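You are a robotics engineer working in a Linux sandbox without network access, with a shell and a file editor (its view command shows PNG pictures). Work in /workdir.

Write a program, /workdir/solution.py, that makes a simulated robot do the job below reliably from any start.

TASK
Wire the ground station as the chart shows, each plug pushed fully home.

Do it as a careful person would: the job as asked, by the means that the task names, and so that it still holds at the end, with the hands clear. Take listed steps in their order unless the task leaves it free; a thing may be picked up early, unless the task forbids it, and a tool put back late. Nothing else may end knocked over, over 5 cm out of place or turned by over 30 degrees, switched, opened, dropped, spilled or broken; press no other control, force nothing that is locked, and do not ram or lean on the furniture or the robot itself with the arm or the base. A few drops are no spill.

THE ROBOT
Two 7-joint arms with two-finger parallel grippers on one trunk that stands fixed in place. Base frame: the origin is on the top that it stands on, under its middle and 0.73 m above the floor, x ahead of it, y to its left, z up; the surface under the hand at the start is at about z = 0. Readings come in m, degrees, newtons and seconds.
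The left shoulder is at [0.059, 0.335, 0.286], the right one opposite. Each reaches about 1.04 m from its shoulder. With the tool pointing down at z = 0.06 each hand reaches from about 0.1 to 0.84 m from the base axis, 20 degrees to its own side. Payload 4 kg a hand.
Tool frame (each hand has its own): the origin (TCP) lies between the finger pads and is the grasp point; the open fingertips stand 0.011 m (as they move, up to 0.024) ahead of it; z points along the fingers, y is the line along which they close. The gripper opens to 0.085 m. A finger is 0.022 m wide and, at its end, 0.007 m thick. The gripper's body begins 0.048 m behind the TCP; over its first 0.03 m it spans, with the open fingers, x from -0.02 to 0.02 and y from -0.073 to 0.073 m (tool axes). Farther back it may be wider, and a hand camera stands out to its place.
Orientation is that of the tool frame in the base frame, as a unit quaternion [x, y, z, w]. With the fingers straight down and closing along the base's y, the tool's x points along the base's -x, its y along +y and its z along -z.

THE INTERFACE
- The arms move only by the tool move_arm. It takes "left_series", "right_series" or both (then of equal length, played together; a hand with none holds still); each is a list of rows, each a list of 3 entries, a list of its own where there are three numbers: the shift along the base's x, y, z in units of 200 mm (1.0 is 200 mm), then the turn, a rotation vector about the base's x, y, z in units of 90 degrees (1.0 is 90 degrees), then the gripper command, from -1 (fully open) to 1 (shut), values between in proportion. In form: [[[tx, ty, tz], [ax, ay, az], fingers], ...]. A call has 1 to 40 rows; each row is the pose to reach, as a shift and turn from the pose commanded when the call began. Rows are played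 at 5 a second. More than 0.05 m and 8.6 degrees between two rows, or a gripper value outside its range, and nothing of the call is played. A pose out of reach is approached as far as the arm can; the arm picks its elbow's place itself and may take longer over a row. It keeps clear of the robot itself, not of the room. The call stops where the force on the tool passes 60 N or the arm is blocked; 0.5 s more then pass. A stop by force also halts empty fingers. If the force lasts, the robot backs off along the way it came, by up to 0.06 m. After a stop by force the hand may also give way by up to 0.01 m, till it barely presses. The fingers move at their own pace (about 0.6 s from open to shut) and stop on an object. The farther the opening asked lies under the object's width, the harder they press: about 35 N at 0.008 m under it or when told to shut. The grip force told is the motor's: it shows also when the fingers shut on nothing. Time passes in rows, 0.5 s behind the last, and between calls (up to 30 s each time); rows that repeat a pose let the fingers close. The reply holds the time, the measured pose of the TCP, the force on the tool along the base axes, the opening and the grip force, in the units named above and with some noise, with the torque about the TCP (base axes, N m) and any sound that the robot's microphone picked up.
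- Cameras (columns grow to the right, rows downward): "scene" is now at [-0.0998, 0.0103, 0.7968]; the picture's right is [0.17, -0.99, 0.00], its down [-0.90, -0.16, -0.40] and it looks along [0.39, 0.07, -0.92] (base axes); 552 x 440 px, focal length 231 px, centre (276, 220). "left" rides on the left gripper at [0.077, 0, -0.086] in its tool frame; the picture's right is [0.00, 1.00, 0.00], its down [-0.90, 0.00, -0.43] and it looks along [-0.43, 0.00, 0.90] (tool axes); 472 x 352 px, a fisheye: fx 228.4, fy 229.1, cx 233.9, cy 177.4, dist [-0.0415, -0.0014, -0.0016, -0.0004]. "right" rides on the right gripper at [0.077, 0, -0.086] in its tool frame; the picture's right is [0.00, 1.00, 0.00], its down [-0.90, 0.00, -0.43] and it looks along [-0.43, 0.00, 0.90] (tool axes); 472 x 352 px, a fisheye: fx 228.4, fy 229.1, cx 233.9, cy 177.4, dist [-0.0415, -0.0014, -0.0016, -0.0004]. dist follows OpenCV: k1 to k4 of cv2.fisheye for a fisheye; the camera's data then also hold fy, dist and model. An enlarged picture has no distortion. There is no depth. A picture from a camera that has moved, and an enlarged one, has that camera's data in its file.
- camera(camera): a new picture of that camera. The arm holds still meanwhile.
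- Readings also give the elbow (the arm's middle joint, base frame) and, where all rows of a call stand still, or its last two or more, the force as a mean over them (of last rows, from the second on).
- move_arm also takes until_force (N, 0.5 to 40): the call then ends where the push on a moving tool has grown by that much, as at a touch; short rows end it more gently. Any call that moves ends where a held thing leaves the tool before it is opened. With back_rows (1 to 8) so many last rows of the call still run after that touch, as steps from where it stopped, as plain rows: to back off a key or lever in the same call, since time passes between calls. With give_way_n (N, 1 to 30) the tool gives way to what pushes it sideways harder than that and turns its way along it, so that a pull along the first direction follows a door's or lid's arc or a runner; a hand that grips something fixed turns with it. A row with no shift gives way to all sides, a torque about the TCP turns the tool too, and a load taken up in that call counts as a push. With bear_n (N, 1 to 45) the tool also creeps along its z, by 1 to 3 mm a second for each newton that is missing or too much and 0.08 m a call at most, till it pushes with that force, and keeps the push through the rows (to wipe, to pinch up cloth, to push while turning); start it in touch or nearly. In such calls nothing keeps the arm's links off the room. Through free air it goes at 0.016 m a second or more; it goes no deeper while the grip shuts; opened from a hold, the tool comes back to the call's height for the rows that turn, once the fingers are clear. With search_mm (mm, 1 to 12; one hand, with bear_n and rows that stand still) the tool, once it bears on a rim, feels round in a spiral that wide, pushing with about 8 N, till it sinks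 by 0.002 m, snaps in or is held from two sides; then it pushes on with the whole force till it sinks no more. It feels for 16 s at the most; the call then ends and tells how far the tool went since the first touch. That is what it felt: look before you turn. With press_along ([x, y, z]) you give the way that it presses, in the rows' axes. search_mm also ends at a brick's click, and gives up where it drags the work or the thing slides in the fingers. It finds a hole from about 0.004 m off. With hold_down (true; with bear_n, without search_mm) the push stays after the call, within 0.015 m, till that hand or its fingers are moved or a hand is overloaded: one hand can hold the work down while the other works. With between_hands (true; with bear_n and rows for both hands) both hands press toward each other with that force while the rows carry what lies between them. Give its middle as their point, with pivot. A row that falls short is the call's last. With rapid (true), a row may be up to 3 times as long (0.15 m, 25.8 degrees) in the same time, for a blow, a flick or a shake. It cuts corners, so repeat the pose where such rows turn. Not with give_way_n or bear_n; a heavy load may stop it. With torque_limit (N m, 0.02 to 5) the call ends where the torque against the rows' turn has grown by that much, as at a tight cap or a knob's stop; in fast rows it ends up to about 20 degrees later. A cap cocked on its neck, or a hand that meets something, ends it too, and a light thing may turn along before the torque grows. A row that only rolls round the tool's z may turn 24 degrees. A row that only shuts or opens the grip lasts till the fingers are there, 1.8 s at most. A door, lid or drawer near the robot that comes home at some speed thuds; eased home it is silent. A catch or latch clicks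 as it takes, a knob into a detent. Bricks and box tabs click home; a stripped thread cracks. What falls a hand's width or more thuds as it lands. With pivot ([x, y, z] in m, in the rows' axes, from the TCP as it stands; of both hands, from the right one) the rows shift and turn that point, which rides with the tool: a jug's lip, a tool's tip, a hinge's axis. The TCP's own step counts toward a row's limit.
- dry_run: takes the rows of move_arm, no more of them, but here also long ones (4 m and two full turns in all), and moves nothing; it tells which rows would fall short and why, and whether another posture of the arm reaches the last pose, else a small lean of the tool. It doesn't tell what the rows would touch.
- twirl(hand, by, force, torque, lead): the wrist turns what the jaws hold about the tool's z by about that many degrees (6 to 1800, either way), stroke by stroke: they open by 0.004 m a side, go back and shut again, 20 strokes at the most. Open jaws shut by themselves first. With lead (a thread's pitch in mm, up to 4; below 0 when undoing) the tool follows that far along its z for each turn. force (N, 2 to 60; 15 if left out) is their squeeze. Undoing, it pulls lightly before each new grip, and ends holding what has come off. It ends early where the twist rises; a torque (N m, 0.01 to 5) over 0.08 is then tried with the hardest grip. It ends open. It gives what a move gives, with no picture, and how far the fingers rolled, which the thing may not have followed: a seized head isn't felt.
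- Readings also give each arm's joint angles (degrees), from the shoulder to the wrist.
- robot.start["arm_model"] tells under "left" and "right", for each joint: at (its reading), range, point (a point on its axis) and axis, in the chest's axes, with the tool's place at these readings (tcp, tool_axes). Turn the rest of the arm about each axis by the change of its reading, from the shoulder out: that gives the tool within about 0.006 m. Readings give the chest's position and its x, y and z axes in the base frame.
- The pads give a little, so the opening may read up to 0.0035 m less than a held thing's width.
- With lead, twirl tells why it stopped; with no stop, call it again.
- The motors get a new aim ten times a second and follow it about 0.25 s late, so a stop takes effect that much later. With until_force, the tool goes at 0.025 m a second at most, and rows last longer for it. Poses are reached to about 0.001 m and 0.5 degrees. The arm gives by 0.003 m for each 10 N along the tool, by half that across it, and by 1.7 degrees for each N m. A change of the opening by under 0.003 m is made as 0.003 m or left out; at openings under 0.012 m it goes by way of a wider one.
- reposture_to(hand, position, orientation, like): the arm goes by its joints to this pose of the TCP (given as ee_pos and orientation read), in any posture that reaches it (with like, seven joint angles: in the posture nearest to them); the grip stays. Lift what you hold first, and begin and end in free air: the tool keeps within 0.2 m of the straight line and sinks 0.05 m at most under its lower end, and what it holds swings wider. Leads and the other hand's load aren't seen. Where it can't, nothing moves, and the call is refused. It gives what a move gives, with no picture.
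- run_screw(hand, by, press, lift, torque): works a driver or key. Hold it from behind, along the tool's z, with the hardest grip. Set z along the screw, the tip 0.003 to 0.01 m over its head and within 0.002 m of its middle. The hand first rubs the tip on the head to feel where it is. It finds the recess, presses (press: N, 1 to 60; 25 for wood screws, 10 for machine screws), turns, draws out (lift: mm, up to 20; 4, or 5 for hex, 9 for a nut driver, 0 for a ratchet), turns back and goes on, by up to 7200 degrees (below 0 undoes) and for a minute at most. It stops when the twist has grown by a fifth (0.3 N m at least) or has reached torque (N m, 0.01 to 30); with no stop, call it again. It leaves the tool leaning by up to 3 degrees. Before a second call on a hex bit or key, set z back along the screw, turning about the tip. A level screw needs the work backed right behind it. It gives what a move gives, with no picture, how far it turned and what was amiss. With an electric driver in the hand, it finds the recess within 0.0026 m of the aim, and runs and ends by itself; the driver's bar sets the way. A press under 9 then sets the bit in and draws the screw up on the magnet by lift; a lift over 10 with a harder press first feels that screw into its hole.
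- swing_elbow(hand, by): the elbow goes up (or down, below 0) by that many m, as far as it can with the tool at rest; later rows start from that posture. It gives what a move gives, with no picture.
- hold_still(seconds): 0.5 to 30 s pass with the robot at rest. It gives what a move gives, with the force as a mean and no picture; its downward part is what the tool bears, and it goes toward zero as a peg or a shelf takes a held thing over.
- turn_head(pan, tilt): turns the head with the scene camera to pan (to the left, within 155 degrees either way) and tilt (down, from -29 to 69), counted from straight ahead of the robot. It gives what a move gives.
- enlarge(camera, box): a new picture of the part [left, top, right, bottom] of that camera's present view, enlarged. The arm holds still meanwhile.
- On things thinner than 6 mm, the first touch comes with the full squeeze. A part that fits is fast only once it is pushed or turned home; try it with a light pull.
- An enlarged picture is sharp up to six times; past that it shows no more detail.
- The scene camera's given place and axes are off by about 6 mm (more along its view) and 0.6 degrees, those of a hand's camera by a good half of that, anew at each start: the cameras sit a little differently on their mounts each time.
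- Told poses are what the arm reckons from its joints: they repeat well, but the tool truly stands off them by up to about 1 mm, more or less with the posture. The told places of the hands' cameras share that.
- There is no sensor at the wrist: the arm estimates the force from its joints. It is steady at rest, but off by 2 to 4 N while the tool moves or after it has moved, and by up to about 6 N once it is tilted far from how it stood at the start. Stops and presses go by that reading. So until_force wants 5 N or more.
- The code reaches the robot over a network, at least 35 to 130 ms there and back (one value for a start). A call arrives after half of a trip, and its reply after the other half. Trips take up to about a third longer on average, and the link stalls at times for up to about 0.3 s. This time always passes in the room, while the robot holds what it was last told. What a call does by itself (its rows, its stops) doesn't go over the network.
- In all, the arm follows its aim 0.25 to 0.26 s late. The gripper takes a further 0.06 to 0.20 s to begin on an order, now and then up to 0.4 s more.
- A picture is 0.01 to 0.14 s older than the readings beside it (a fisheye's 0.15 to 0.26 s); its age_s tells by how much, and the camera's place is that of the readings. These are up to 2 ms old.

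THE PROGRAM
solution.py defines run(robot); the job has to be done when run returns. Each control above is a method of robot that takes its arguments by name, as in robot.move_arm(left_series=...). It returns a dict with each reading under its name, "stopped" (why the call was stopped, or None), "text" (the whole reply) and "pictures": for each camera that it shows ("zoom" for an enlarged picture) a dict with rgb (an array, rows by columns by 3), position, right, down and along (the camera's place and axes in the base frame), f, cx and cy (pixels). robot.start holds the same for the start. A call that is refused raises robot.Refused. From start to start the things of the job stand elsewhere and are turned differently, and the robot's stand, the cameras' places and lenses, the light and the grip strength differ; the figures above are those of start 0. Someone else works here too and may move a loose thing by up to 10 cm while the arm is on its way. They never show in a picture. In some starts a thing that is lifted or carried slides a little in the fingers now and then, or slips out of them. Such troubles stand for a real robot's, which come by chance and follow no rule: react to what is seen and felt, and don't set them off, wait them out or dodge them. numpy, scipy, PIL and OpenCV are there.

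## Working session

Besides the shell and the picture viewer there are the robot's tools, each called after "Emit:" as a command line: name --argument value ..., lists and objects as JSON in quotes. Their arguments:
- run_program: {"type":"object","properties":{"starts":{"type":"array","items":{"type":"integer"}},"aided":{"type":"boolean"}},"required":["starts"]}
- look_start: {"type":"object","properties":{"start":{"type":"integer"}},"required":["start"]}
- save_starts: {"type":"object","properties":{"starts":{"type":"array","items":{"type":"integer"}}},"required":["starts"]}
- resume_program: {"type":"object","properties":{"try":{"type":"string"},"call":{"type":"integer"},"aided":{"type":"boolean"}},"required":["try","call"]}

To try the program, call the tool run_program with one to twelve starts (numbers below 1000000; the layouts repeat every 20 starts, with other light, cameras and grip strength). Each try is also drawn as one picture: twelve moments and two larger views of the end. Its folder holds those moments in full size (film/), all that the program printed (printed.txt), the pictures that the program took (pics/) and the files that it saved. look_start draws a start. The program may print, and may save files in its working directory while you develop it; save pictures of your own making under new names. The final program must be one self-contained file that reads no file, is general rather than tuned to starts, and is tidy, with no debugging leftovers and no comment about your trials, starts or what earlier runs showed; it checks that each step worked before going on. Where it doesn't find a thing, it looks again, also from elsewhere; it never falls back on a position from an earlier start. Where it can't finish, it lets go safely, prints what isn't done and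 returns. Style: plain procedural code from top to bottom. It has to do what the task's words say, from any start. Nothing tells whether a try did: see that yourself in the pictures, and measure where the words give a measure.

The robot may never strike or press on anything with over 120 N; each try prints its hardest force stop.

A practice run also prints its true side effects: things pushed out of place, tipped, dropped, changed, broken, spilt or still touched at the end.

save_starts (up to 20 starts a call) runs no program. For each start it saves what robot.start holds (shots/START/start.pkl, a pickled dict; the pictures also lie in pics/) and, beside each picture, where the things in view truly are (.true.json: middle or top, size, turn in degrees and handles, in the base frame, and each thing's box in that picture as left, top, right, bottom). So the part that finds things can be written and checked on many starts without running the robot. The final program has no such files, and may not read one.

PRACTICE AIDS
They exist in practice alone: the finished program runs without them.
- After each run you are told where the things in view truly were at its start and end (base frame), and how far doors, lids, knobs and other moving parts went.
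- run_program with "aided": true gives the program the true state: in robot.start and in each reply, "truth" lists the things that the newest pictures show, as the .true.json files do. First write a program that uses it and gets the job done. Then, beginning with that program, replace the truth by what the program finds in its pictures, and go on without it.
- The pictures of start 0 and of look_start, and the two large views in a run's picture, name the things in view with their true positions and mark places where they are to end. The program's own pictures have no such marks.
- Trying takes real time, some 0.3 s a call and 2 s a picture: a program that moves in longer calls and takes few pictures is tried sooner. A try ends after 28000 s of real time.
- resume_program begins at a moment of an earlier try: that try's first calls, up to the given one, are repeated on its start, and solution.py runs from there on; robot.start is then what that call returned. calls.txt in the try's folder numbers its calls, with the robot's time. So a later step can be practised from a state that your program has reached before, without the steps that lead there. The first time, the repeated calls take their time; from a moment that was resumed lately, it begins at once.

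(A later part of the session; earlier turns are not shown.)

```bash
cd /workdir && wc -l dev/p*.py && cat dev/p1_basic.py dev/p4_motion.py
```

```text
  180 dev/p1_basic.py
   71 dev/p2_chart.py
  134 dev/p3_leads.py
  220 dev/p4_motion.py
  205 dev/p5_cameras.py
  130 dev/p6_survey.py
  325 dev/p7_plan.py
  245 dev/p8_act.py
   87 dev/p9_main.py
 1597 total
"""Wires the ground station as its chart shows.

Each lead is taken by one plug after the other. The head camera finds the station, reads the chart and
follows the cords; the hand cameras do the fine work at the plugs and at the sockets.
"""
import itertools

import cv2
import numpy as np
from scipy import ndimage
from scipy.interpolate import interp1d
from scipy.optimize import least_squares
from scipy.spatial.transform import Rotation

RED, YELLOW = 0, 1
COLOUR_NAMES = ('power', 'video')
HANDS = ('left', 'right')
UP = np.array([0.0, 0.0, 1.0])

# The robot's measures in metres.
SIDES = {'left': 1, 'right': -1}
SHOULDERS = {'left': np.array([0.059, 0.335, 0.286]), 'right': np.array([0.059, -0.335, 0.286])}
FINGERS_DOWN = Rotation.from_quat([0, 1, 0, 0])
FINGERTIP, FINGER_SIDE, WRIST_BACK = 0.0244, 0.011, 0.307
# The fingers' edges on the camera's side at an opening of 0.012: y, span in z, outward change of light; z, span in y.
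FINGER_LONG_EDGES = ((0.0075, -0.011, 0.02, 1), (0.0126, -0.011, 0.01, -1), (0.0184, -0.01, 0.006, 1))
FINGER_CROSS_EDGES = ((0.0214, 0.0063, 0.012), (-0.0124, 0.008, 0.012), (0.0124, 0.013, 0.016))
FINGERS_IN_CAMERA = np.array([0.0, 0.021, 0.109])
FULL_OPENING, NARROW_OPENING = 0.085, 0.021
TRAVEL_HEIGHT, CARRY_HEIGHT, HOVER, LOOK_GAP = 0.13, 0.105, 0.055, 0.035
WRIST_MIDDLES = {False: np.radians(145), True: np.radians(-5)}

# The station's own measures in metres. Its frame: u into the socket faces, v to the left, z up.
SOCKET_V = 0.253 - np.array([0, 0.054, 0.115, 0.167, 0.219, 0.279, 0.331, 0.383, 0.4525, 0.5065])
SOCKET_COLOURS = (RED, YELLOW, YELLOW, RED, YELLOW, RED, RED, RED, YELLOW, RED)
SOCKET_Z = 0.042
RING_RADIUS = 0.009
STATION_HALF, STATION_TOP = 0.3, 0.072

# A plug's measures, from the middle of its body along its pin, and the cord between two boots.
BODY_END, BODY_SIDE, BOOT_END = 0.013, 0.006, -0.023
PIN_LENGTHS = (0.009, 0.013)
CORD_LENGTH = 0.40
GRASP_BACK = 0.006
# Where the top of a plug changes colour: place along the pin, height over the axis, change of colour toward the pin.
PLUG_EDGES = ((-0.023, 0.002, -1), (-0.013, 0.005, 1), (0.0127, 0.0057, -1))
# The span of pitches that a held plug may seem to have while it sits level.
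PITCH_DOUBT = (-0.01, 0.04)


# ---------------------------------------------------------------- geometry

def heading_vector(angle):
    return np.array([np.cos(angle), np.sin(angle), 0.0])


def wrap(angle):
    return (angle + np.pi) % (2 * np.pi) - np.pi


def unit(vector):
    return vector / (np.linalg.norm(vector, axis=-1, keepdims=True) + 1e-12)


def to_base(station, u, v, z=0.0):
    """Station coordinates as a point of the base frame."""
    u, v, z = (np.asarray(a, float)[..., None] for a in np.broadcast_arrays(u, v, z))
    return station['origin'] + u * heading_vector(station['yaw']) + v * heading_vector(station['yaw'] + np.pi / 2) + z * UP


def to_station(station, points):
    """The u and v of base frame points."""
    shift = np.asarray(points)[..., :2] - station['origin'][:2]
    return np.stack([shift @ heading_vector(station['yaw'] + turn)[:2] for turn in (0, np.pi / 2)], -1)


def project(picture, points):
    """Pixel places of base frame points."""
    d = np.asarray(points, float) - picture['position']
    x, y, z = d @ picture['right'], d @ picture['down'], d @ picture['along']
    if picture.get('model') == 'fisheye':
        r = np.hypot(x, y) + 1e-12
        theta = np.arctan2(r, z)
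        scale = theta * (1 + sum(k * theta ** (2 * i + 2) for i, k in enumerate(picture['dist']))) / r
    else:
        scale = 1 / np.maximum(z, 1e-6)
    return np.stack([picture['cx'] + picture['f'] * x * scale,
                     picture['cy'] + picture.get('fy', picture['f']) * y * scale], -1) - 0.5


def back_project(picture, pixels, point, normal):
    """Where the rays of an undistorted picture's pixels meet a plane."""
    pixels = np.asarray(pixels, float) + 0.5
    rays = ((pixels[..., :1] - picture['cx']) / picture['f'] * picture['right']
            + (pixels[..., 1:] - picture['cy']) / picture.get('fy', picture['f']) * picture['down'] + picture['along'])
    return picture['position'] + rays * (((point - picture['position']) @ normal) / (rays @ normal))[..., None]


def resample(pictures, points):
    """The colours that the pictures show at a grid of points, and where any picture shows them."""
    out = np.zeros(points.shape, np.float32)
    best = np.zeros(points.shape[:2], np.float32)
    for picture in pictures:
        px = project(picture, points).astype(np.float32)
        height, width = picture['rgb'].shape[:2]
        inset = np.minimum(np.minimum(px[..., 0], width - 1 - px[..., 0]), np.minimum(px[..., 1], height - 1 - px[..., 1]))
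        take = inset > best
        out[take] = cv2.remap(picture['rgb'].astype(np.float32), px[..., 0], px[..., 1], cv2.INTER_LINEAR)[take]
        best = np.maximum(best, inset)
    return out, best > 0


def ramp(value, low, high):
    return np.clip((value - low) / (high - low), 0, 1)


def disc(radius):
    span = np.arange(-int(radius), int(radius) + 1)
    return (np.hypot(*np.meshgrid(span, span)) <= radius).astype(np.uint8)


def colour_maps(rgb):
    """How red and how yellow each pixel is, from 0 to 1. Colours that are paled by glare count more."""
    r, g, b = (rgb[..., i].astype(np.float32) for i in range(3))
    glare = ramp(r, 220, 250)
    warm = (r - g) / (r + g + 12)
    golden = (1 + 0.7 * glare) * (g - b) / (g + b + 12)
    red = ramp((1 + 0.7 * glare) * warm, 0.10, 0.36) * (1 - ramp(golden, 0.25, 0.45) * (1 - ramp(warm, 0.25, 0.4)))
    yellow = ramp(golden, 0.22, 0.48) * ramp(warm + 0.02 * glare, -0.07, 0.02) * (1 - ramp(warm, 0.25, 0.4))
    return np.stack([red, yellow]).astype(np.float32)


# ---------------------------------------------------------------- the station in the head camera

def ring_spots(pictures, height):
    """Base frame places and colours of small red and yellow spots, taken to lie at that height."""
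    spots = []
    for picture in pictures:
        maps = colour_maps(picture['rgb'])
        for colour in (RED, YELLOW):
            mask = ndimage.binary_fill_holes(maps[colour] > 0.5).astype(np.uint8)
            mask = cv2.morphologyEx(mask, cv2.MORPH_CLOSE, np.ones((2, 2), np.uint8))
            _, _, stats, centres = cv2.connectedComponentsWithStats(mask)
            for (_, _, w, h, area), centre in zip(stats[1:], centres[1:]):
                point = back_project(picture, centre, height * UP, UP)
                pixel = (point - picture['position']) @ picture['along'] / picture['f']
                if 3e-5 < area * pixel ** 2 < 3.2e-4 and max(w, h) * pixel < 0.026:
                    spots.append((point[0], point[1], colour))
    return np.array(spots).reshape(-1, 3)


def fit_station(points, sockets):
    """The station frame that puts those sockets nearest to the points."""
    v = SOCKET_V[sockets]
    slope, middle = np.polyfit(v, np.asarray(points)[:, :2], 1)
    left = unit(slope)
    origin = np.mean(np.asarray(points)[:, :2] - v[:, None] * left, 0)
    return {'origin': np.append(origin, 0.0), 'yaw': np.arctan2(left[1], left[0]) - np.pi / 2}


def find_station(pictures):
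    """Matches the row of socket rings. Gives the station frame, or None."""
    spots = ring_spots(pictures, SOCKET_Z)
    colours = np.array(SOCKET_COLOURS)
    best, best_score = None, 5.0
    for a, b in itertools.permutations(spots, 2):
        gap = np.linalg.norm(a[:2] - b[:2])
        for i, j in itertools.combinations(range(len(colours)), 2):
            span = SOCKET_V[i] - SOCKET_V[j]
            if j < i + 4 or (colours[i], colours[j]) != (a[2], b[2]) or abs(gap - span) > 0.03 * span:
                continue
            places = a[:2] + (b[:2] - a[:2]) * ((SOCKET_V[i] - SOCKET_V) / span)[:, None]
            miss = np.linalg.norm(places[:, None] - spots[:, :2], axis=2) + (colours[:, None] != spots[:, 2])
            score = np.sum(1 - ramp(miss.min(1), 0.001, 0.007))
            seen = np.flatnonzero(miss.min(1) < 0.005)
            if score > best_score:
                station = fit_station(spots[miss.argmin(1)[seen]], seen)
                if station['origin'] @ heading_vector(station['yaw']) > 0:
                    best, best_score = dict(station, seen=seen, points=spots[miss.argmin(1)[seen], :2]), score
    return best


# ---------------------------------------------------------------- moving the hands
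# A pose is seven numbers: the TCP's place, the heading of a held plug, and the tool's lean as a rotation vector.

def other_hand(hand):
    return HANDS[hand == HANDS[0]]


def make_pose(position, heading, lean=(0.0, 0.0, 0.0)):
    return np.concatenate([position, [heading], lean])


def shifted(pose, shift):
    return make_pose(pose[:3] + shift, pose[3], pose[4:])


def at_height(pose, height):
    return shifted(pose, (height - pose[2]) * UP)


def turn_of(pose):
    return Rotation.from_rotvec(pose[4:]) * Rotation.from_euler('z', pose[3]) * FINGERS_DOWN


def raised(pose, rise):
    return shifted(pose, rise * UP)


def present_pose(bot, hand):
    turn = Rotation.from_quat(bot['readings'][hand + '_orientation'])
    lean = Rotation.align_vectors([turn.apply(UP)], [-UP])[0]
    heading = (lean.inv() * turn * FINGERS_DOWN.inv()).as_rotvec()[2]
    return make_pose(bot['readings'][hand + '_ee_pos'], heading, lean.as_rotvec())


def from_shoulder(hand, pose):
    """How far the wrist at that pose lies from the shoulder's upright axis, and in which direction."""
    x, y = pose[:2] + WRIST_BACK * np.array([pose[5], -pose[4]]) - SHOULDERS[hand][:2]
    return np.hypot(x, y), np.arctan2(y, x)


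def twist_of(bot, hand, pose, middle=None):
    """A pose's heading against the arm's direction, counted outward and within the wrist's range."""
    if middle is None:
        middle = WRIST_MIDDLES[bot['flipped'][hand]]
    return middle + wrap(SIDES[hand] * (pose[3] - from_shoulder(hand, pose)[1]) - middle)


def strain(bot, hand, pose):
    """0 for a pose that the arm takes with ease, 1 or more for one that it probably can't take.

    Hard are a long or short reach, a far turn of the last joint, and a lean that stretches the wrist straight.
    """
    reach, azimuth = from_shoulder(hand, pose)
    off_middle = np.degrees(abs(twist_of(bot, hand, pose) - WRIST_MIDDLES[bot['flipped'][hand]]))
    sideways, inward = (pose[4:] @ heading_vector(azimuth + turn) for turn in (0, np.pi / 2))
    bend = np.hypot(max(2.4 * (reach - 0.205) + 3.5 * (pose[2] - 0.03) + inward, 0), sideways)
    stretched = ramp(-bend, -0.25, -0.1) * ramp(np.linalg.norm(pose[4:]), 0, 0.1)
    return 1.2 * (ramp(reach, 0.62, 0.76) + ramp(-reach, -0.28, -0.225) + ramp(off_middle, 140, 180) + stretched)


def path_through(bot, hand, poses, step):
    """Close poses from the present one through the given ones. A long way is turned as the wrist's range allows."""
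    now = present_pose(bot, hand)
    last_joint = np.radians(bot['readings'][hand + '_joint angles'][6])
    twist_now = twist_of(bot, hand, now, (0 if bot['flipped'][hand] else np.pi) - last_joint)
    path, last = [], now
    for pose in poses:
        pose = pose.copy()
        pose[3] = last[3] + wrap(pose[3] - last[3])
        far = np.linalg.norm(pose[:2] - last[:2]) > 0.08 or abs(pose[3] - last[3]) > 0.6
        if far:
            pose[3] = (now[3] + from_shoulder(hand, pose)[1] - from_shoulder(hand, now)[1]
                       + SIDES[hand] * (twist_of(bot, hand, pose) - twist_now))
        leg = np.linspace(last, pose, 100)
        outward = leg[:, :2] - SHOULDERS[hand][:2]
        reach = np.linalg.norm(outward, axis=1, keepdims=True)
        leg[:, :2] += far * unit(outward) * np.maximum(min(reach[0, 0], reach[-1, 0], 0.28) - reach, 0)
        change = np.diff(leg, axis=0, prepend=leg[:1])
        turn = np.abs(change[:, 3]) + np.linalg.norm(change[:, 4:], axis=1)
        rows = np.cumsum(np.maximum(np.linalg.norm(change[:, :3], axis=1) / step, turn / np.radians(8)) + 1e-9)
        path += list(interp1d(rows, leg, axis=0)(np.linspace(0, rows[-1], int(rows[-1]) + 2)[1:]))
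        last = pose
    return path


def rows_for(bot, hand, path):
    now = present_pose(bot, hand)
    rows, last = [], np.zeros(3)
    for pose in path:
        turn = (turn_of(pose) * turn_of(now).inv()).as_rotvec()
        last = min((turn + laps * 2 * np.pi * unit(turn) for laps in (0, -1, 1)), key=lambda t: np.linalg.norm(t - last))
        rows.append([((pose[:3] - now[:3]) / 0.2).tolist(), (last / (np.pi / 2)).tolist(), bot['fingers'][hand]])
    return rows


def command(bot, name, **arguments):
    """Calls a control that moves the robot and notes the readings. A refusal counts as a stop."""
    try:
        reply = getattr(bot['robot'], name)(**arguments)
    except bot['robot'].Refused:
        return {'stopped': 'refused'}
    bot['readings'].update(reply)
    return reply


def play(bot, hand, rows, **options):
    return command(bot, 'move_arm', **{hand + '_series': rows}, **options)


def move(bot, hand, poses, step=0.035, **options):
    """Moves the hand through the poses. Gives the last reply."""
    path = path_through(bot, hand, poses, step)
    path.append(path[-1])
    for first in range(0, len(path), 40):
        reply = play(bot, hand, rows_for(bot, hand, path[first:first + 40]), **options)
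        if reply['stopped']:
            break
    return reply


def arrive(bot, hand, poses, step=0.035, tolerance=0.0025, **options):
    """Moves through the poses in free air and tells whether the hand came to the last one."""
    for way in (poses, poses[-1:], poses[-1:]):
        if move(bot, hand, way, step, **options)['stopped']:
            return False
        now = present_pose(bot, hand)
        miss, twist = np.linalg.norm(now[:3] - poses[-1][:3]), (turn_of(now) * turn_of(poses[-1]).inv()).magnitude()
        if miss < tolerance and twist < 10 * tolerance + 0.01:
            return True
        if miss > 0.03 or twist > 0.3:
            break
    return False


def in_reach(bot, hand, poses):
    path = path_through(bot, hand, poses, 0.035)
    corners = [k for k, pose in enumerate(path) if any(np.allclose(pose[:3], given[:3]) for given in poses)]
    chosen = sorted(set(corners + list(range(0, len(path), len(path) // (40 - len(corners)) + 1))))
    try:
        reply = bot['robot'].dry_run(**{hand + '_series': rows_for(bot, hand, [path[k] for k in chosen])})
    except bot['robot'].Refused:
        return False
    return 'fall short' not in reply['text']


def still_rows(bot, hand):
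    return [[[0, 0, 0], [0, 0, 0], bot['fingers'][hand]]] * 3


def aim_fingers(bot, hand, opening):
    """Sets the opening that the next move will carry out."""
    bot['fingers'][hand] = 1 - 2 * opening / FULL_OPENING


def set_fingers(bot, hand, opening):
    """Opens or shuts the fingers on the spot and gives the opening that they reach."""
    aim_fingers(bot, hand, opening)
    play(bot, hand, still_rows(bot, hand))
    return bot['readings'][hand + '_gripper_width']


def way_over(start, pose, height=TRAVEL_HEIGHT):
    """Up, across and down to the pose."""
    return [at_height(start, max(start[2], height)), at_height(pose, max(pose[2], height)), pose]


def park_pose(bot, hand):
    """A pose out of the head camera's view of the leads and not behind the station's front."""
    for reach, azimuth in [(0.38, 42)] + [(0.30, azimuth) for azimuth in range(42, -91, -4)]:
        azimuth = SIDES[hand] * np.radians(azimuth)
        position = SHOULDERS[hand] * [1, 1, 0] + reach * heading_vector(azimuth) + 0.22 * UP
        if to_station(bot['station'], position)[0] < 0.02:
            break
    return make_pose(position, azimuth + SIDES[hand] * np.radians(20 if bot['flipped'][hand] else 60))


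def take_posture(bot, hand, flipped):
    """Brings the arm into its plain posture with the elbow up, its wrist turned over or not, high above the table."""
    for reach, turn in ((0.44, -10), (0.5, -20), (0.4, 10)):
        if is_twisted(bot, hand):
            command(bot, 'swing_elbow', hand=hand, by=0.2)
        now = present_pose(bot, hand)
        azimuth = from_shoulder(hand, park_pose(bot, hand))[1] + SIDES[hand] * np.radians(turn)
        pose = make_pose(SHOULDERS[hand] + reach * heading_vector(azimuth), now[3] + azimuth - from_shoulder(hand, now)[1])
        move(bot, hand, list(np.linspace(at_height(now, pose[2]), pose, 12)))
        if present_pose(bot, hand)[2] > pose[2] - 0.05:
            pose[3] = azimuth + SIDES[hand] * np.radians(20 if flipped else 60)
            like = [-SIDES[hand] * np.degrees(azimuth), 22, 0, 87] + ([165, -75, -20] if flipped else [0, 75, 120])
            command(bot, 'reposture_to', hand=hand, position=pose[:3].tolist(), orientation=turn_of(pose).as_quat().tolist(), like=like)
            bot['flipped'][hand] = bot['readings'][hand + '_joint angles'][5] < 0
        if bot['flipped'][hand] == flipped and not is_twisted(bot, hand):
            break


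def is_twisted(bot, hand):
    joints = bot['readings'][hand + '_joint angles']
    return joints[1] < 0 or abs(joints[2]) > 100 or (joints[5] < 0) != bot['flipped'][hand]


def park(bot, hand):
    """Takes the hand out of the way and sets the elbow upright again."""
    pose, now = park_pose(bot, hand), present_pose(bot, hand)
    if np.linalg.norm(pose[:3] - now[:3]) > 0.02:
        arrive(bot, hand, way_over(now, pose), 0.04, 0.02)
        if is_twisted(bot, hand):
            take_posture(bot, hand, bot['flipped'][hand])
            arrive(bot, hand, [park_pose(bot, hand)], 0.04, 0.02)
        aside = heading_vector(from_shoulder(hand, pose)[1] + np.pi / 2)
        if abs((bot['readings'][hand + '_elbow'] - SHOULDERS[hand]) @ aside) > 0.07:
            command(bot, 'swing_elbow', hand=hand, by=0.2)


def choose_wrist(bot, hand):
    """Turns the wrist over if its last joint would otherwise come to its end at the sockets."""
    poses = [make_pose(to_base(bot['station'], -0.04, v), bot['station']['yaw']) for v in SOCKET_V]
    flipped = min(twist_of(bot, hand, pose, 0.0) for pose in poses) < 0
    if flipped != bot['flipped'][hand]:
        take_posture(bot, hand, flipped)
```

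```bash
cd /workdir && cat dev/p5_cameras.py dev/p7_plan.py
```

```text
# ---------------------------------------------------------------- taking pictures and setting the cameras right

def corrected(picture, error):
    """The picture with its camera shifted and turned by that error, which is given in the camera's axes."""
    axes = np.array([picture[name] for name in ('right', 'down', 'along')], float)
    right, down, along = Rotation.from_rotvec(error[3:] @ axes).apply(axes)
    return dict(picture, position=picture['position'] + error[:3] @ axes, right=right, down=down, along=along)


def enlarged(bot, camera, box):
    picture = bot['robot'].enlarge(camera=camera, box=[int(round(edge)) for edge in box])['pictures']['zoom']
    return corrected(picture, bot['errors'][camera])


def aim_head(bot, pan, tilt=60.0):
    command(bot, 'turn_head', pan=float(pan), tilt=float(tilt))
    bot['scene'] = bot['robot'].camera(camera='scene')['pictures']['scene']


def head_pictures(bot, corners, pixel):
    """Enlarged pictures that cover the corners' surroundings with pixels of about that size."""
    scene = bot['scene']
    full = np.array(scene['rgb'].shape[1::-1], float)
    places = np.clip(project(scene, corners), 0, full)
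    low, span = places.min(0), np.ptp(places, axis=0) + 1
    zoom = min((np.mean(corners, 0) - scene['position']) @ scene['along'] / (pixel * scene['f']), 6)
    counts = np.maximum(np.ceil(span * zoom / full - 0.15), 1).astype(int)
    size = np.minimum(full * (span / counts / full).max() + 3, full)
    middles = [np.clip(low + span * (np.array(tile) + 0.5) / counts, size / 2, full - size / 2) for tile in np.ndindex(*counts)]
    return [enlarged(bot, 'scene', np.r_[middle - size / 2, middle + size / 2]) for middle in middles]


def hand_picture(bot, hand, point, radius):
    """An enlarged picture of what lies within the radius around a point."""
    start, now = bot['robot'].start, present_pose(bot, hand)
    first = start['pictures'][hand]
    point = start[hand + '_ee_pos'] + (Rotation.from_quat(start[hand + '_orientation']) * turn_of(now).inv()).apply(point - now[:3])
    full = np.array(first['rgb'].shape[1::-1], float)
    half = min(first['f'] * radius / np.linalg.norm(point - first['position']), full.min() / 2)
    middle = np.clip(project(first, point), half, full - half)
    return enlarged(bot, hand, np.r_[middle - half, middle + half])


def close_view(bot, hand, point, heading, radius):
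    """A top view of the point's surroundings from the hand camera."""
    corner = point + 1.35 * radius * (heading_vector(heading) + heading_vector(heading + np.pi / 2))
    return top_view([hand_picture(bot, hand, point, radius)], corner, heading, (300, 300), 0.009 * radius)


def socket_place(station, socket):
    return to_base(station, 0.0, SOCKET_V[socket], SOCKET_Z)


def ring_pose(station, socket, back):
    """A pose that far before a socket. Whatever the distance, the ring lies in one direction from the fingers."""
    return make_pose(to_base(station, -back, SOCKET_V[socket], SOCKET_Z + 0.008 + 0.4 * back), station['yaw'])


def ring_pixel(picture, station, socket, slack):
    """Where a picture shows the middle of a free socket's ring, or None."""
    step = 0.00025
    v, z = np.meshgrid(*[np.arange(-RING_RADIUS - slack, RING_RADIUS + slack, step)] * 2)
    points = to_base(station, 0.0, SOCKET_V[socket] + v, SOCKET_Z + z)
    tint = colour_maps(resample([picture], points)[0])[SOCKET_COLOURS[socket]]
    count, labels = cv2.connectedComponents(ndimage.binary_fill_holes(tint > 0.5).astype(np.uint8))
    for spot in sorted((labels == label for label in range(1, count)), key=lambda spot: np.hypot(v[spot].mean(), z[spot].mean())):
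        whole = not (spot[[0, -1]].any() or spot[:, [0, -1]].any())
        widths = np.array([np.ptp(z[spot]), np.ptp(v[spot])]) / (2 * RING_RADIUS)
        filled = spot.sum() * step ** 2 > 0.9 * widths.prod() * np.pi * RING_RADIUS ** 2
        if whole and filled and np.all(np.abs(widths - 1) < 0.3):
            return project(picture, points[spot].mean(0))
    return None


def ring_misses(sightings, error, station):
    """By how many millimetres the rings' pictures lie off their places."""
    misses = []
    for picture, socket, pixel in sightings:
        place = socket_place(station, socket)
        scale = 1000 * np.linalg.norm(place - picture['position']) / picture['f']
        misses.append(scale * (project(corrected(picture, error), place) - pixel))
    return np.ravel(misses)


def correct_hand_camera(bot, hand):
    """Finds where a hand camera truly sits from how it shows the edges of its own fingers."""
    bot['errors'][hand] = np.zeros(6)
    set_fingers(bot, hand, 0.012)
    now, step = present_pose(bot, hand), 0.0002
    turn = turn_of(now)
    picture = hand_picture(bot, hand, now[:3] + turn.apply([FINGER_SIDE, 0, 0.002]), 0.024)
    z, y = np.meshgrid(np.arange(-0.03, 0.045, step), np.arange(-0.034, 0.034, step), indexing='ij')
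    rgb, seen = resample([picture], now[:3] + np.stack([0 * y + FINGER_SIDE, y, z], -1) @ turn.as_matrix().T)
    light, inside = cv2.GaussianBlur(np.log(rgb + 12), (0, 0), 1.0), cv2.erode(seen.astype(np.uint8), disc(4))
    steps_z = inside * np.abs(np.tanh(12 * np.gradient(light, axis=0))).mean(-1)
    steps_y = inside * np.tanh(12 * np.gradient(light, axis=1)).mean(-1)
    long_edges = np.array([(side * at, t, side * sign) for side in (1, -1)
                           for at, low, high, sign in FINGER_LONG_EDGES for t in np.linspace(low, high, 8)]).T
    cross_edges = np.array([(side * t, at, 1) for side in (1, -1)
                            for at, low, high in FINGER_CROSS_EDGES for t in np.linspace(low, high, 5)]).T
    best = np.array([1.0, 0.0, 0.0])
    for spans, counts in (((0.16, 0.012, 0.02), (17, 61, 101)), ((0.03, 0.0005, 0.0008), (31, 21, 33))):
        grid = np.meshgrid(*(b + np.linspace(-s, s, n) for b, s, n in zip(best, spans, counts)), indexing='ij')
        scale, dy, dz = (g[..., None] for g in grid)
        scores = sum((sign * ndimage.map_coordinates(layer, [(scale * ez + dz - z[0, 0]) / step, (scale * ey + dy - y[0, 0]) / step],
                                                     order=1)).mean(-1)
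                     for layer, (ey, ez, sign) in ((steps_y, long_edges), (steps_z, cross_edges)))
        best = np.array([g.flat[scores.argmax()] for g in grid])
    told = turn.inv().apply(picture['position'] - now[:3])
    shift = turn.apply([FINGER_SIDE, 0, 0] - (np.r_[FINGER_SIDE, best[1:]] - told) / best[0] - told)
    bot['errors'][hand][:3] = [shift @ picture[name] for name in ('right', 'down', 'along')]
    return scores.max() > 1.0


def sight_ring(bot, hand, station, socket):
    """Looks at a free socket's ring from afar and from near. Gives the sightings and the station moved to fit them."""
    sightings = []
    for back, slack in ((0.09, 0.04), (0.035, 0.012)):
        way = way_over(present_pose(bot, hand), ring_pose(station, socket, back), 0.09)
        if not (in_reach(bot, hand, way) and arrive(bot, hand, way)):
            break
        picture = hand_picture(bot, hand, socket_place(station, socket), slack + 0.02)
        pixel = ring_pixel(picture, station, socket, slack)
        if pixel is None:
            break
        sightings.append((picture, socket, pixel))
        station = dict(station, origin=station['origin'] + back_project(picture, pixel, SOCKET_Z * UP, UP) - socket_place(station, socket))
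    return sightings, station


def settle_station(sightings, station):
    """Fits the station's place and a turn of the hand camera about the fingers. Gives the camera's error and the station."""
    def parts(x):
        error = np.r_[FINGERS_IN_CAMERA - Rotation.from_rotvec(x[3:]).apply(FINGERS_IN_CAMERA), x[3:]]
        return error, {'origin': station['origin'] + [x[0], x[1], 0.0], 'yaw': station['yaw'] + x[2]}

    return parts(least_squares(lambda x: np.r_[ring_misses(sightings, *parts(x)) / 0.3, x[3:] / 0.012], np.zeros(6), x_scale=0.01).x)


def measure_station(bot, hand):
    """The station's place as that hand finds it from looks at three rings, or None. Sets the hand's camera by them."""
    station = next(iter(bot['stations'].values()), bot['station'])
    easy = [k for k in range(len(SOCKET_V)) if strain(bot, hand, ring_pose(station, k, 0.07)) < 0.5][::SIDES[hand]]
    aim_fingers(bot, hand, FULL_OPENING)
    sightings = []
    for group in np.array_split(easy, 3):
        for socket in sorted(group, key=lambda k: -abs(k - np.mean(easy))):
            seen, station = sight_ring(bot, hand, station, socket)
            sightings += seen
            if len(seen) > 1:
                break
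    aim_fingers(bot, hand, NARROW_OPENING)
    park(bot, hand)
    if len({socket for _, socket, _ in sightings}) < 2:
        return None
    error, station = settle_station(sightings, station)
    bot['errors'][hand] += error
    return station if np.abs(ring_misses(sightings, error, station)).max() < 2.5 else None


def correct_head_camera(bot):
    """Finds the head camera's error from where it shows the rings of the measured station. Tells whether they fit."""
    station, spread = bot['station'], np.array([0.006, 0.006, 0.01] + [0.01] * 3)
    bot['errors']['scene'] = np.zeros(6)
    pictures = head_pictures(bot, to_base(station, 0.0, [-0.29, -0.29, 0.29, 0.29], [0.0, 0.08, 0.0, 0.08]), 0.0007)
    seeming = find_station(pictures) or station
    sightings = [(picture, socket, ring_pixel(picture, seeming, socket, 0.01)) for picture in pictures for socket in range(len(SOCKET_V))]
    sightings = [sighting for sighting in sightings if sighting[2] is not None]
    error = least_squares(lambda x: np.r_[ring_misses(sightings, x, station) / 0.5, x / spread],
                          np.zeros(6), x_scale=spread, loss='soft_l1', f_scale=2.0).x
    bot['errors']['scene'] = error
    return len(sightings) > 3 and np.median(np.abs(ring_misses(sightings, error, station))) < 1.5


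def locate_station(bot):
    """Searches for the station, if need be with the hands drawn up and the head turned elsewhere."""
    for attempt, pan in enumerate((10, 10, -40, 55)):
        if attempt == 1:
            for hand in HANDS:
                now = present_pose(bot, hand)
                reach, azimuth = from_shoulder(hand, now)
                arrive(bot, hand, [shifted(at_height(now, 0.4), (0.27 - reach) * heading_vector(azimuth))], tolerance=0.02)
        aim_head(bot, pan)
        ahead = {'origin': np.zeros(3), 'yaw': np.radians(pan - 10)}
        station = find_station(head_pictures(bot, to_base(ahead, [0.2, 0.2, 0.8, 0.8], [-0.45, 0.5, -0.45, 0.5], SOCKET_Z), 0.0011))
        if station is not None:
            return station
    return None


def face_leads(bot, extra_pan=0.0):
    towards = to_base(bot['station'], -0.1, 0.0) - bot['scene']['position']
    aim_head(bot, np.degrees(np.arctan2(towards[1], towards[0])) + extra_pan)


def look_at_chart(bot):
    for pixel, extra_pan in ((0.0009, 0), (0.0007, 20), (0.0007, -20)):
        face_leads(bot, extra_pan)
        corners = chart_plane(bot['station'], 0.01)[[3, 3, -3, -3], [4, -4, 4, -4]]
        pairs = read_chart(head_pictures(bot, corners, pixel), bot['station'])
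        if pairs is not None:
            return pairs
    return None


# ---------------------------------------------------------------- choosing how to take hold
# Obstacles are rows of x, y, z and radius. A grasp holds a plug's pin, body or cord, some way along it.

def balls(points, radius):
    points = np.reshape(points, (-1, 3))
    return np.column_stack([points, np.full(len(points), radius)])


def plug_balls(plug):
    axis = heading_vector(plug['heading'])
    return np.vstack([balls(plug['centre'] + np.outer(along, axis), radius) for along, radius in (
        (np.linspace(-0.007, 0.007, 4), BODY_SIDE), ([-0.015, -0.02], 0.004), ([0.016, 0.02, 0.024], 0.002))])


def fixed_obstacles(bot, sockets):
    """The station, plugs in the given sockets and bulky things on the table."""
    station = bot['station']
    v = np.arange(-STATION_HALF, STATION_HALF, 0.005)
    rows = [(-0.003, 0.003), (0, 0.025), (0, 0.05), (0, STATION_TOP), (0.015, STATION_TOP)]
    points = [to_base(station, u, v, z) for u, z in rows + [(0.03, z) for z in (0.08, 0.1, 0.12, 0.15)]]
    points += [to_base(station, np.arange(0, 0.1, 0.005), end, z) for end in v[[0, -1]] for z in (0.02, STATION_TOP)]
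    plugs = [balls(to_base(station, np.arange(-0.04, 0, 0.006), SOCKET_V[socket], SOCKET_Z), BODY_SIDE) for socket in sockets]
    return np.vstack([balls(np.vstack(points + [bot['bulky'] + 0.03 * UP]), 0.003)] + plugs)


def plug_obstacles(bot, plug):
    return np.vstack([plug_balls(other) for other in all_plugs(bot['leads']) if other is not plug])


def cord_obstacles(bot, plug, slope):
    """All cords but this plug's own half. A cord that lies on the plug is raised and falls off at that slope."""
    found = []
    for other in all_plugs(bot['leads']):
        if other is not plug:
            path = ndimage.zoom(other['path'], (2, 1), order=1) - 0.001 * UP
            along, across, _ = Rotation.from_euler('z', -plug['heading']).apply(path - plug['centre']).T
            crossing = path[(np.abs(along + 0.003) < 0.018) & (np.abs(across) < 0.004)]
            if len(crossing) and view_values(bot['view'], bot['view']['maps'][other['colour']], crossing).max() > 0.5:
                path[:, 2] = np.maximum(path[:, 2], 0.014 - slope * np.hypot(along, across))
            found.append(balls(path, 0.002))
    return np.vstack(found)


def clearance(pose, opening, obstacles):
    """How far the gripper at that pose stays from the obstacles."""
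    x, y, z = turn_of(pose).inv().apply(obstacles[:, :3] - pose[:3]).T
    above_tip = FINGERTIP - z
    heights = [0.0, 0.008, 0.016, 0.038, 0.051, 0.072, 0.095]
    wide = np.interp(above_tip, heights, np.r_[opening / 2 + np.array([0.007, 0.007, 0.013, 0.016, 0.032]), 0.058, 0.066])
    ahead = np.interp(above_tip, heights, [0.011, 0.011, 0.014, 0.014, 0.02, 0.022, 0.055])
    behind = np.interp(above_tip, heights, [0.011, 0.011, 0.014, 0.014, 0.02, 0.04, 0.1])
    gaps = np.max([np.abs(y) - wide, x - behind, -x - ahead, -above_tip], 0)
    return np.min(gaps - obstacles[:, 3])


def grasp_pose(grasp):
    """The fingertips' middle comes over the grasp's point at the grasp's height."""
    pose = make_pose(grasp['point'] * [1, 1, 0] + grasp['tips'] * UP, grasp['heading'], grasp['lean'])
    return shifted(pose, -(FINGERTIP - 0.0013 * bool(np.any(grasp['lean']))) * turn_of(pose).apply(UP))


def plug_grasp(plug, tips=0.0018, opening=NARROW_OPENING, cost=0.0, along=-GRASP_BACK):
    return {'point': plug['centre'] + along * heading_vector(plug['heading']), 'heading': plug['heading'],
            'tips': plug['centre'][2] - BODY_SIDE + tips, 'lean': np.zeros(3), 'opening': opening, 'along': along,
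            'part': 'body' if along < BODY_END + FINGER_SIDE else 'pin', 'cost': cost}


def cord_grasps(bot, plug):
    """The grasps on the stretch of a plug's cord that is seen to lie on the table."""
< truncated lines 277-278 >
...h)
    for k in range(2, len(path) - 1, 2):
        if tint[k] > 0.5 and path[k, 2] < 0.006:
            grasps.append({'point': path[k], 'heading': np.arctan2(*(path[k - 1] - path[k + 1])[1::-1]), 'tips': 0.0008,
                           'lean': np.zeros(3), 'opening': 0.014, 'along': BOOT_END - 0.006 * k, 'part': 'cord',
                           'cost': 0.8 + 0.04 * k})
    return grasps


def leaning(station, grasp, degrees):
    """The grasp with the hand leaning away from the station, raised so that the lower finger clears the table."""
    lean, across = np.radians(degrees), abs(np.sin(grasp['heading'] - station['yaw']))
    rise = np.sin(lean) * (across * (grasp['opening'] / 2 + 0.005) + (1 - across) * FINGER_SIDE)
    return dict(grasp, lean=-lean * heading_vector(station['yaw'] + np.pi / 2), tips=max(grasp['tips'], 0.001 + rise),
                cost=grasp['cost'] + 0.2 + 1.2 * lean)


def plugging_grasps(bot, plug):
    """The grasps from which a plug can go straight into a socket."""
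    grasps = [plug_grasp(plug), plug_grasp(plug, 0.0045, cost=0.1), plug_grasp(plug, 0.0045, 0.017, 0.3)]
    if plug['socket'] is None and abs(np.sin(plug['heading'] - bot['station']['yaw'])) > 0.9:
        grasps += [leaning(bot['station'], grasps[0], 7), leaning(bot['station'], dict(grasps[2], tips=0.0), 13)]
    return grasps if plug['score'] else []


def shifting_grasps(bot, plug):
    """The grasps by which a plug can be moved on the table: by any part of it or by its cord, upright or leaning."""
    grasps = cord_grasps(bot, plug)
    grasps += [leaning(bot['station'], grasp, degrees) for grasp in grasps[:4] for degrees in (7, 13)]
    if plug['score']:
        grasps += [plug_grasp(plug), plug_grasp(plug, 0.0045, cost=0.1), plug_grasp(plug, 0.003, 0.012, 0.7, 0.026)]
        grasps += [plug_grasp(plug, 0.0045, 0.017, 0.3 + 12 * abs(along), along) for along in (-0.016, -0.006, 0.006, 0.012, 0.018)]
        grasps += [leaning(bot['station'], grasp, degrees) for degrees in (7, 13, 19, 25, 30)
                   for grasp in (plug_grasp(plug), plug_grasp(plug, opening=0.017, cost=0.2))]
    return grasps + [dict(grasp, heading=grasp['heading'] + np.pi, cost=grasp['cost'] + 0.3) for grasp in grasps]


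def failure_cost(bot, hand, grasp):
    """Grows with each failure of a grasp of this kind nearby, the more so the more alike it was."""
    spread = 0.12 if grasp['part'] == 'cord' else 0.022
    return sum((1 - ramp(np.linalg.norm(earlier['point'] - grasp['point']), 0.004, spread))
               * (0.5 + 0.25 * (earlier['hand'] == hand) + 0.25 * (abs(earlier['tips'] - grasp['tips']) < 0.001))
               for earlier in bot['failed'] if earlier['part'] == grasp['part'])


def rated_grasps(bot, plug, grasps):
    """The grasps that keep clear of the station, for either hand, each with its cost, the best first."""
    fixed = fixed_obstacles(bot, filled_sockets(bot) - {plug['socket']})
    loose = np.vstack([plug_obstacles(bot, plug), cord_obstacles(bot, plug, 0.2)])
    rated = []
    for grasp in grasps:
        pose = grasp_pose(grasp)
        crowding = np.interp(clearance(pose, grasp['opening'], loose), [-0.006, -0.002, 0.0004], [2.5, 1.5, 0])
        if plug['socket'] is not None or clearance(pose, grasp['opening'], fixed) > 0:
            rated += [dict(grasp, hand=hand, cost=grasp['cost'] + crowding + strain(bot, hand, pose) + failure_cost(bot, hand, grasp))
                      for hand in bot['stations'] if strain(bot, hand, pose) < 1.1]
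    return sorted(rated, key=lambda grasp: grasp['cost'])


def hold_of(pose, plug):
    """How a plug sits in fingers that shut at this pose: its middle in the tool frame, and how its pin points up."""
    centre, axis = turn_of(pose).inv().apply([plug['centre'] - pose[:3], heading_vector(plug['heading'])])
    return {'centre': centre * [1, 0, 1], 'pitch': -np.arcsin(axis[2])}


def held_point(hold, along, above=0.0):
    """A point of the held plug in the tool frame."""
    cos, sin = np.cos(hold['pitch']), np.sin(hold['pitch'])
    return hold['centre'] - np.stack([along * cos - above * sin, 0 * cos, along * sin + above * cos], -1)


def socket_pose(bot, hand, socket, gap, hold):
    """The pose that brings the held plug's pin in line with the socket and its body to that gap before it."""
    station, pin = bot['stations'][hand], PIN_LENGTHS[SOCKET_COLOURS[socket]]
    pose = make_pose(np.zeros(3), station['yaw'], np.clip(hold['pitch'], -0.2, 0.08) * heading_vector(station['yaw'] + np.pi / 2))
    return shifted(pose, to_base(station, pin - gap, SOCKET_V[socket], SOCKET_Z) - turn_of(pose).apply(held_point(hold, BODY_END + pin)))


# ---------------------------------------------------------------- choosing the next step
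# A step takes a plug by a grasp and either puts it into a socket or sets it down at a pose.

def cheapest_first(steps):
    return sorted(steps, key=lambda step: step['cost'])


def seat_pose(bot, socket):
    return grasp_pose(plug_grasp(seated_plug(bot['station'], socket)))


def socket_cost(bot, hand, socket):
    return strain(bot, hand, seat_pose(bot, socket)) + 0.4 * bot['missed'].count((hand, socket))


def plugging_steps(bot, lead, plug, socket):
    steps = []
    for grasp in rated_grasps(bot, plug, plugging_grasps(bot, plug)):
        hand, poses = grasp['hand'], (grasp_pose(grasp), seat_pose(bot, socket))
        before, after = (twist_of(bot, hand, pose) + SIDES[hand] * from_shoulder(hand, pose)[1] for pose in poses)
        if strain(bot, hand, poses[1]) < 1.1:
            steps.append({'lead': lead, 'plug': plug, 'grasp': grasp, 'socket': socket,
                          'cost': grasp['cost'] + socket_cost(bot, hand, socket) + 0.8 * ramp(abs(after - before), 2.8, 4.2)})
    return cheapest_first(steps)


def pushing_cost(bot, lead, plug, place):
    """How much bringing a plug to that place may push its lead's other end out past the station's ends."""
    other = other_end(lead, plug)
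    away = other['centre'] - plug['centre']
    push = np.clip(0.4 * (np.linalg.norm(away) - np.linalg.norm(other['centre'] - place)), 0, 0.05) * (other['socket'] is None)
    before, after = (abs(to_station(bot['station'], other['centre'] + shift * unit(away))[1] + 0.02) for shift in (0, push))
    return 3 * (ramp(after, 0.3, 0.39) - ramp(before, 0.3, 0.39))


def resting_places(bot, lead, plug, hands):
    """Shifts and turns that would bring a plug to where those hands can take it from straight above, the best first."""
    station, other = bot['station'], other_end(lead, plug)
    fixed, plugs, cords = fixed_obstacles(bot, range(len(SOCKET_V))), plug_obstacles(bot, plug), cord_obstacles(bot, plug, 0.0)
    places = []
    for du, dv, turn in itertools.product(np.arange(-0.16, 0.161, 0.02), np.arange(-0.16, 0.161, 0.02), (0, -0.7, 0.7)):
        u, v = to_station(station, plug['centre']) + [du, dv]
        centre = to_base(station, u, v, BODY_SIDE)
        taut = ramp(np.linalg.norm(centre - other['centre']), 0.41, 0.47)
        if 0.03 < np.hypot(du, dv) < 0.17 and -0.3 < u < -0.05 and abs(v + 0.015) < 0.335 and (taut < 0.2 or other['socket'] is None):
            pose = grasp_pose(plug_grasp({'centre': centre, 'heading': plug['heading'] + turn}))
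            cost = (np.interp(clearance(pose, NARROW_OPENING, fixed), [-0.005, 0.004, 0.016], [3, 1, 0])
                    + np.interp(clearance(pose, NARROW_OPENING, plugs), [0, 0.015], [1.5, 0])
                    + np.interp(clearance(pose, NARROW_OPENING, cords), [-0.008, -0.002, 0.006], [1.5, 0.35, 0])
                    + min(strain(bot, hand, pose) for hand in hands) + 0.5 * taut + ramp(abs(v + 0.015), 0.28, 0.335)
                    + pushing_cost(bot, lead, plug, centre) + 7 * np.hypot(du, dv) + 0.5 * abs(turn))
            places.append({'shift': centre - plug['centre'], 'turn': turn, 'cost': cost})
    return cheapest_first(places)


def shifting_steps(bot, lead, plug, socket=None):
    """Ways to bring a plug to a place from where it can go into the socket, or into any."""
    hands = [hand for hand in bot['stations'] if socket is None or strain(bot, hand, seat_pose(bot, socket)) < 0.8]
    places, fixed = resting_places(bot, lead, plug, hands or bot['stations']), fixed_obstacles(bot, range(len(SOCKET_V)))
    steps = []
    for grasp in rated_grasps(bot, plug, shifting_grasps(bot, plug))[:16]:
        far_back = grasp['along'] < -0.07
        for place in places:
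            shift, turn = place['shift'], place['turn']
            if (turn and (far_back or np.any(grasp['lean']))) or (far_back and unit(shift) @ unit(grasp['point'] - plug['centre']) < 0.6):
                continue
            target = grasp_pose(dict(grasp, point=grasp['point'] + shift, heading=grasp['heading'] + turn))
            if strain(bot, grasp['hand'], target) < 0.9 and clearance(target, grasp['opening'], fixed) > 0:
                steps.append({'lead': lead, 'plug': plug, 'grasp': grasp, 'socket': None, 'target': target,
                              'cost': grasp['cost'] + place['cost']})
                break
    return cheapest_first(steps)


def loop_of(station, pair):
    """About where a lead will lie once it joins the two sockets."""
    left, right = SOCKET_V[list(pair)]
    angle = np.linspace(0, np.pi, 40)
    depth = np.interp(abs(left - right), [0.06, 0.17, 0.33], [0.17, 0.15, 0.09])
    return to_base(station, -0.036 - depth * np.sin(angle) ** 0.7, (left + right) / 2 + (left - right) / 2 * np.cos(angle))


def opening_steps(bot, lead, pair):
    """The steps that begin a loose lead. Near leads and wide spans come first, loops that would cover plugs last."""
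    station = bot['station']
    ends = sorted(lead, key=lambda end: -to_station(station, end['centre'])[1])
    others = [end['centre'] for other in bot['leads'] if other is not lead for end in other if end['socket'] is None]
    nearness = np.array([np.linalg.norm(loop_of(station, pair)[:, :2] - centre[:2], axis=1).min() for centre in others])
    options = [plugging_steps(bot, lead, end, socket) for end, socket in zip(ends, pair)]
    depth = -to_station(station, np.vstack([end['path'] for end in lead]))[:, 0].mean()
    cost = (0.5 * np.sum(1 - ramp(nearness, 0.02, 0.06)) + 8 * depth - 3 * np.ptp(SOCKET_V[list(pair)])
            + sum(0.5 * (not steps) + 1.5 * np.linalg.norm(end['centre'] - socket_place(station, socket))
                  for steps, end, socket in zip(options, ends, pair)))
    steps = [dict(step, pair=pair) for steps in options for step in steps]
    for step in steps:
        step['cost'] += cost + pushing_cost(bot, lead, step['plug'], socket_place(station, step['socket']))
    return steps


def is_cramped(bot, plug):
    """Whether the station, with its sockets filled, would leave no room to take the plug from straight above."""
    return clearance(grasp_pose(plug_grasp(plug)), NARROW_OPENING, fixed_obstacles(bot, range(len(SOCKET_V)))) < 0


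def walls_in(bot, step, plugs):
    """Whether wiring the step's lead would close in one of these plugs of other leads."""
    left, right = SOCKET_V[list(step['pair'])]
    others = [plug for plug in plugs if not any(plug is end for end in step['lead'])]
    return any(right - 0.07 < to_station(bot['station'], plug['centre'])[1] < left + 0.07 for plug in others)


def lies_against(other, plug):
    points = np.vstack([other['path'], plug_balls(other)[:, :3]])
    return other is not plug and other['socket'] is None and np.linalg.norm(points - plug['centre'], axis=1).min() < 0.025


def within(steps, limit):
    return (step for step in steps if step['grasp']['cost'] < limit)


def possible_steps(bot):
    """The steps worth taking, the most pressing first. The longer nothing has helped, the less choosy it is."""
    partners = {a: b for pair in bot['pairs'] for a, b in (pair, pair[::-1])}
    ends = [(lead, plug) for lead in bot['leads'] for plug in lead]
    patience, last_resorts = 0.15 * bot['idle'], []
    for lead, plug in ends:
        if plug['socket'] is not None and plug['socket'] not in bot['home']:
            yield from within(plugging_steps(bot, lead, plug, plug['socket']), 4)
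    for lead, plug in ends:
        socket = partners.get(other_end(lead, plug)['socket'])
        if plug['socket'] is None and socket is not None and socket not in filled_sockets(bot):
            direct = plugging_steps(bot, lead, plug, socket)
            yield from within(direct, 1.1 + patience)
            shifts = shifting_steps(bot, lead, plug, socket)
            yield from within(shifts, 2.2 + patience)
            yield from within(direct, 2.2 + patience)
            for other_lead, other in ends:
                if lies_against(other, plug):
                    yield from within(shifting_steps(bot, other_lead, other), 2 - patience)
            last_resorts += direct + shifts
    loose = [lead for lead in bot['leads'] if not sockets_of(lead)]
    free = [pair for pair in bot['pairs'] if not filled_sockets(bot) & set(pair)]
    steps = cheapest_first(step for lead in loose for pair in free if SOCKET_COLOURS[pair[0]] == lead[0]['colour']
                           for step in opening_steps(bot, lead, pair))
    cramped = [plug for plug in all_plugs(loose) if bot['idle'] < 8 and plug['score'] and is_cramped(bot, plug)]
    yield from within((step for step in steps if any(step['plug'] is plug for plug in cramped) and not walls_in(bot, step, cramped)), 1.1)
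    for lead, plug in sorted(ends, key=lambda end: -to_station(bot['station'], end[1]['centre'])[0]):
        if any(plug is other for other in cramped):
            yield from within(shifting_steps(bot, lead, plug), 2.6)
    yield from within(steps, 1.4 + patience)
    shifts = [step for lead in loose for plug in lead for step in shifting_steps(bot, lead, plug)]
    yield from sorted(last_resorts + shifts + steps, key=lambda step: step['grasp']['cost'] + 0.1 * step['cost'])


def step_poses(bot, step):
    """The poses of a step from the hand's present place to where it is high up again."""
    hand, pose = step['grasp']['hand'], grasp_pose(step['grasp'])
    way = way_over(present_pose(bot, hand), pose)
    if step['socket'] is None:
        return way + [step['target'], at_height(step['target'], TRAVEL_HEIGHT)]
    before, home = (socket_pose(bot, hand, step['socket'], gap, hold_of(pose, step['plug'])) for gap in (LOOK_GAP, -0.02))
    return way + way_over(pose, before, CARRY_HEIGHT) + [home]


def next_step(bot):
    """The most pressing step that the arm can reach through, or None."""
    refused = []
    for step in possible_steps(bot):
        hand, poses = step['grasp']['hand'], step_poses(bot, step)
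        ends = np.r_[SIDES[hand], poses[2][:4], poses[-1][:4]]
        if not any(np.linalg.norm(ends - other) < 0.01 for other in refused):
            if in_reach(bot, hand, poses):
                return step
            refused.append(ends)
    return None
```

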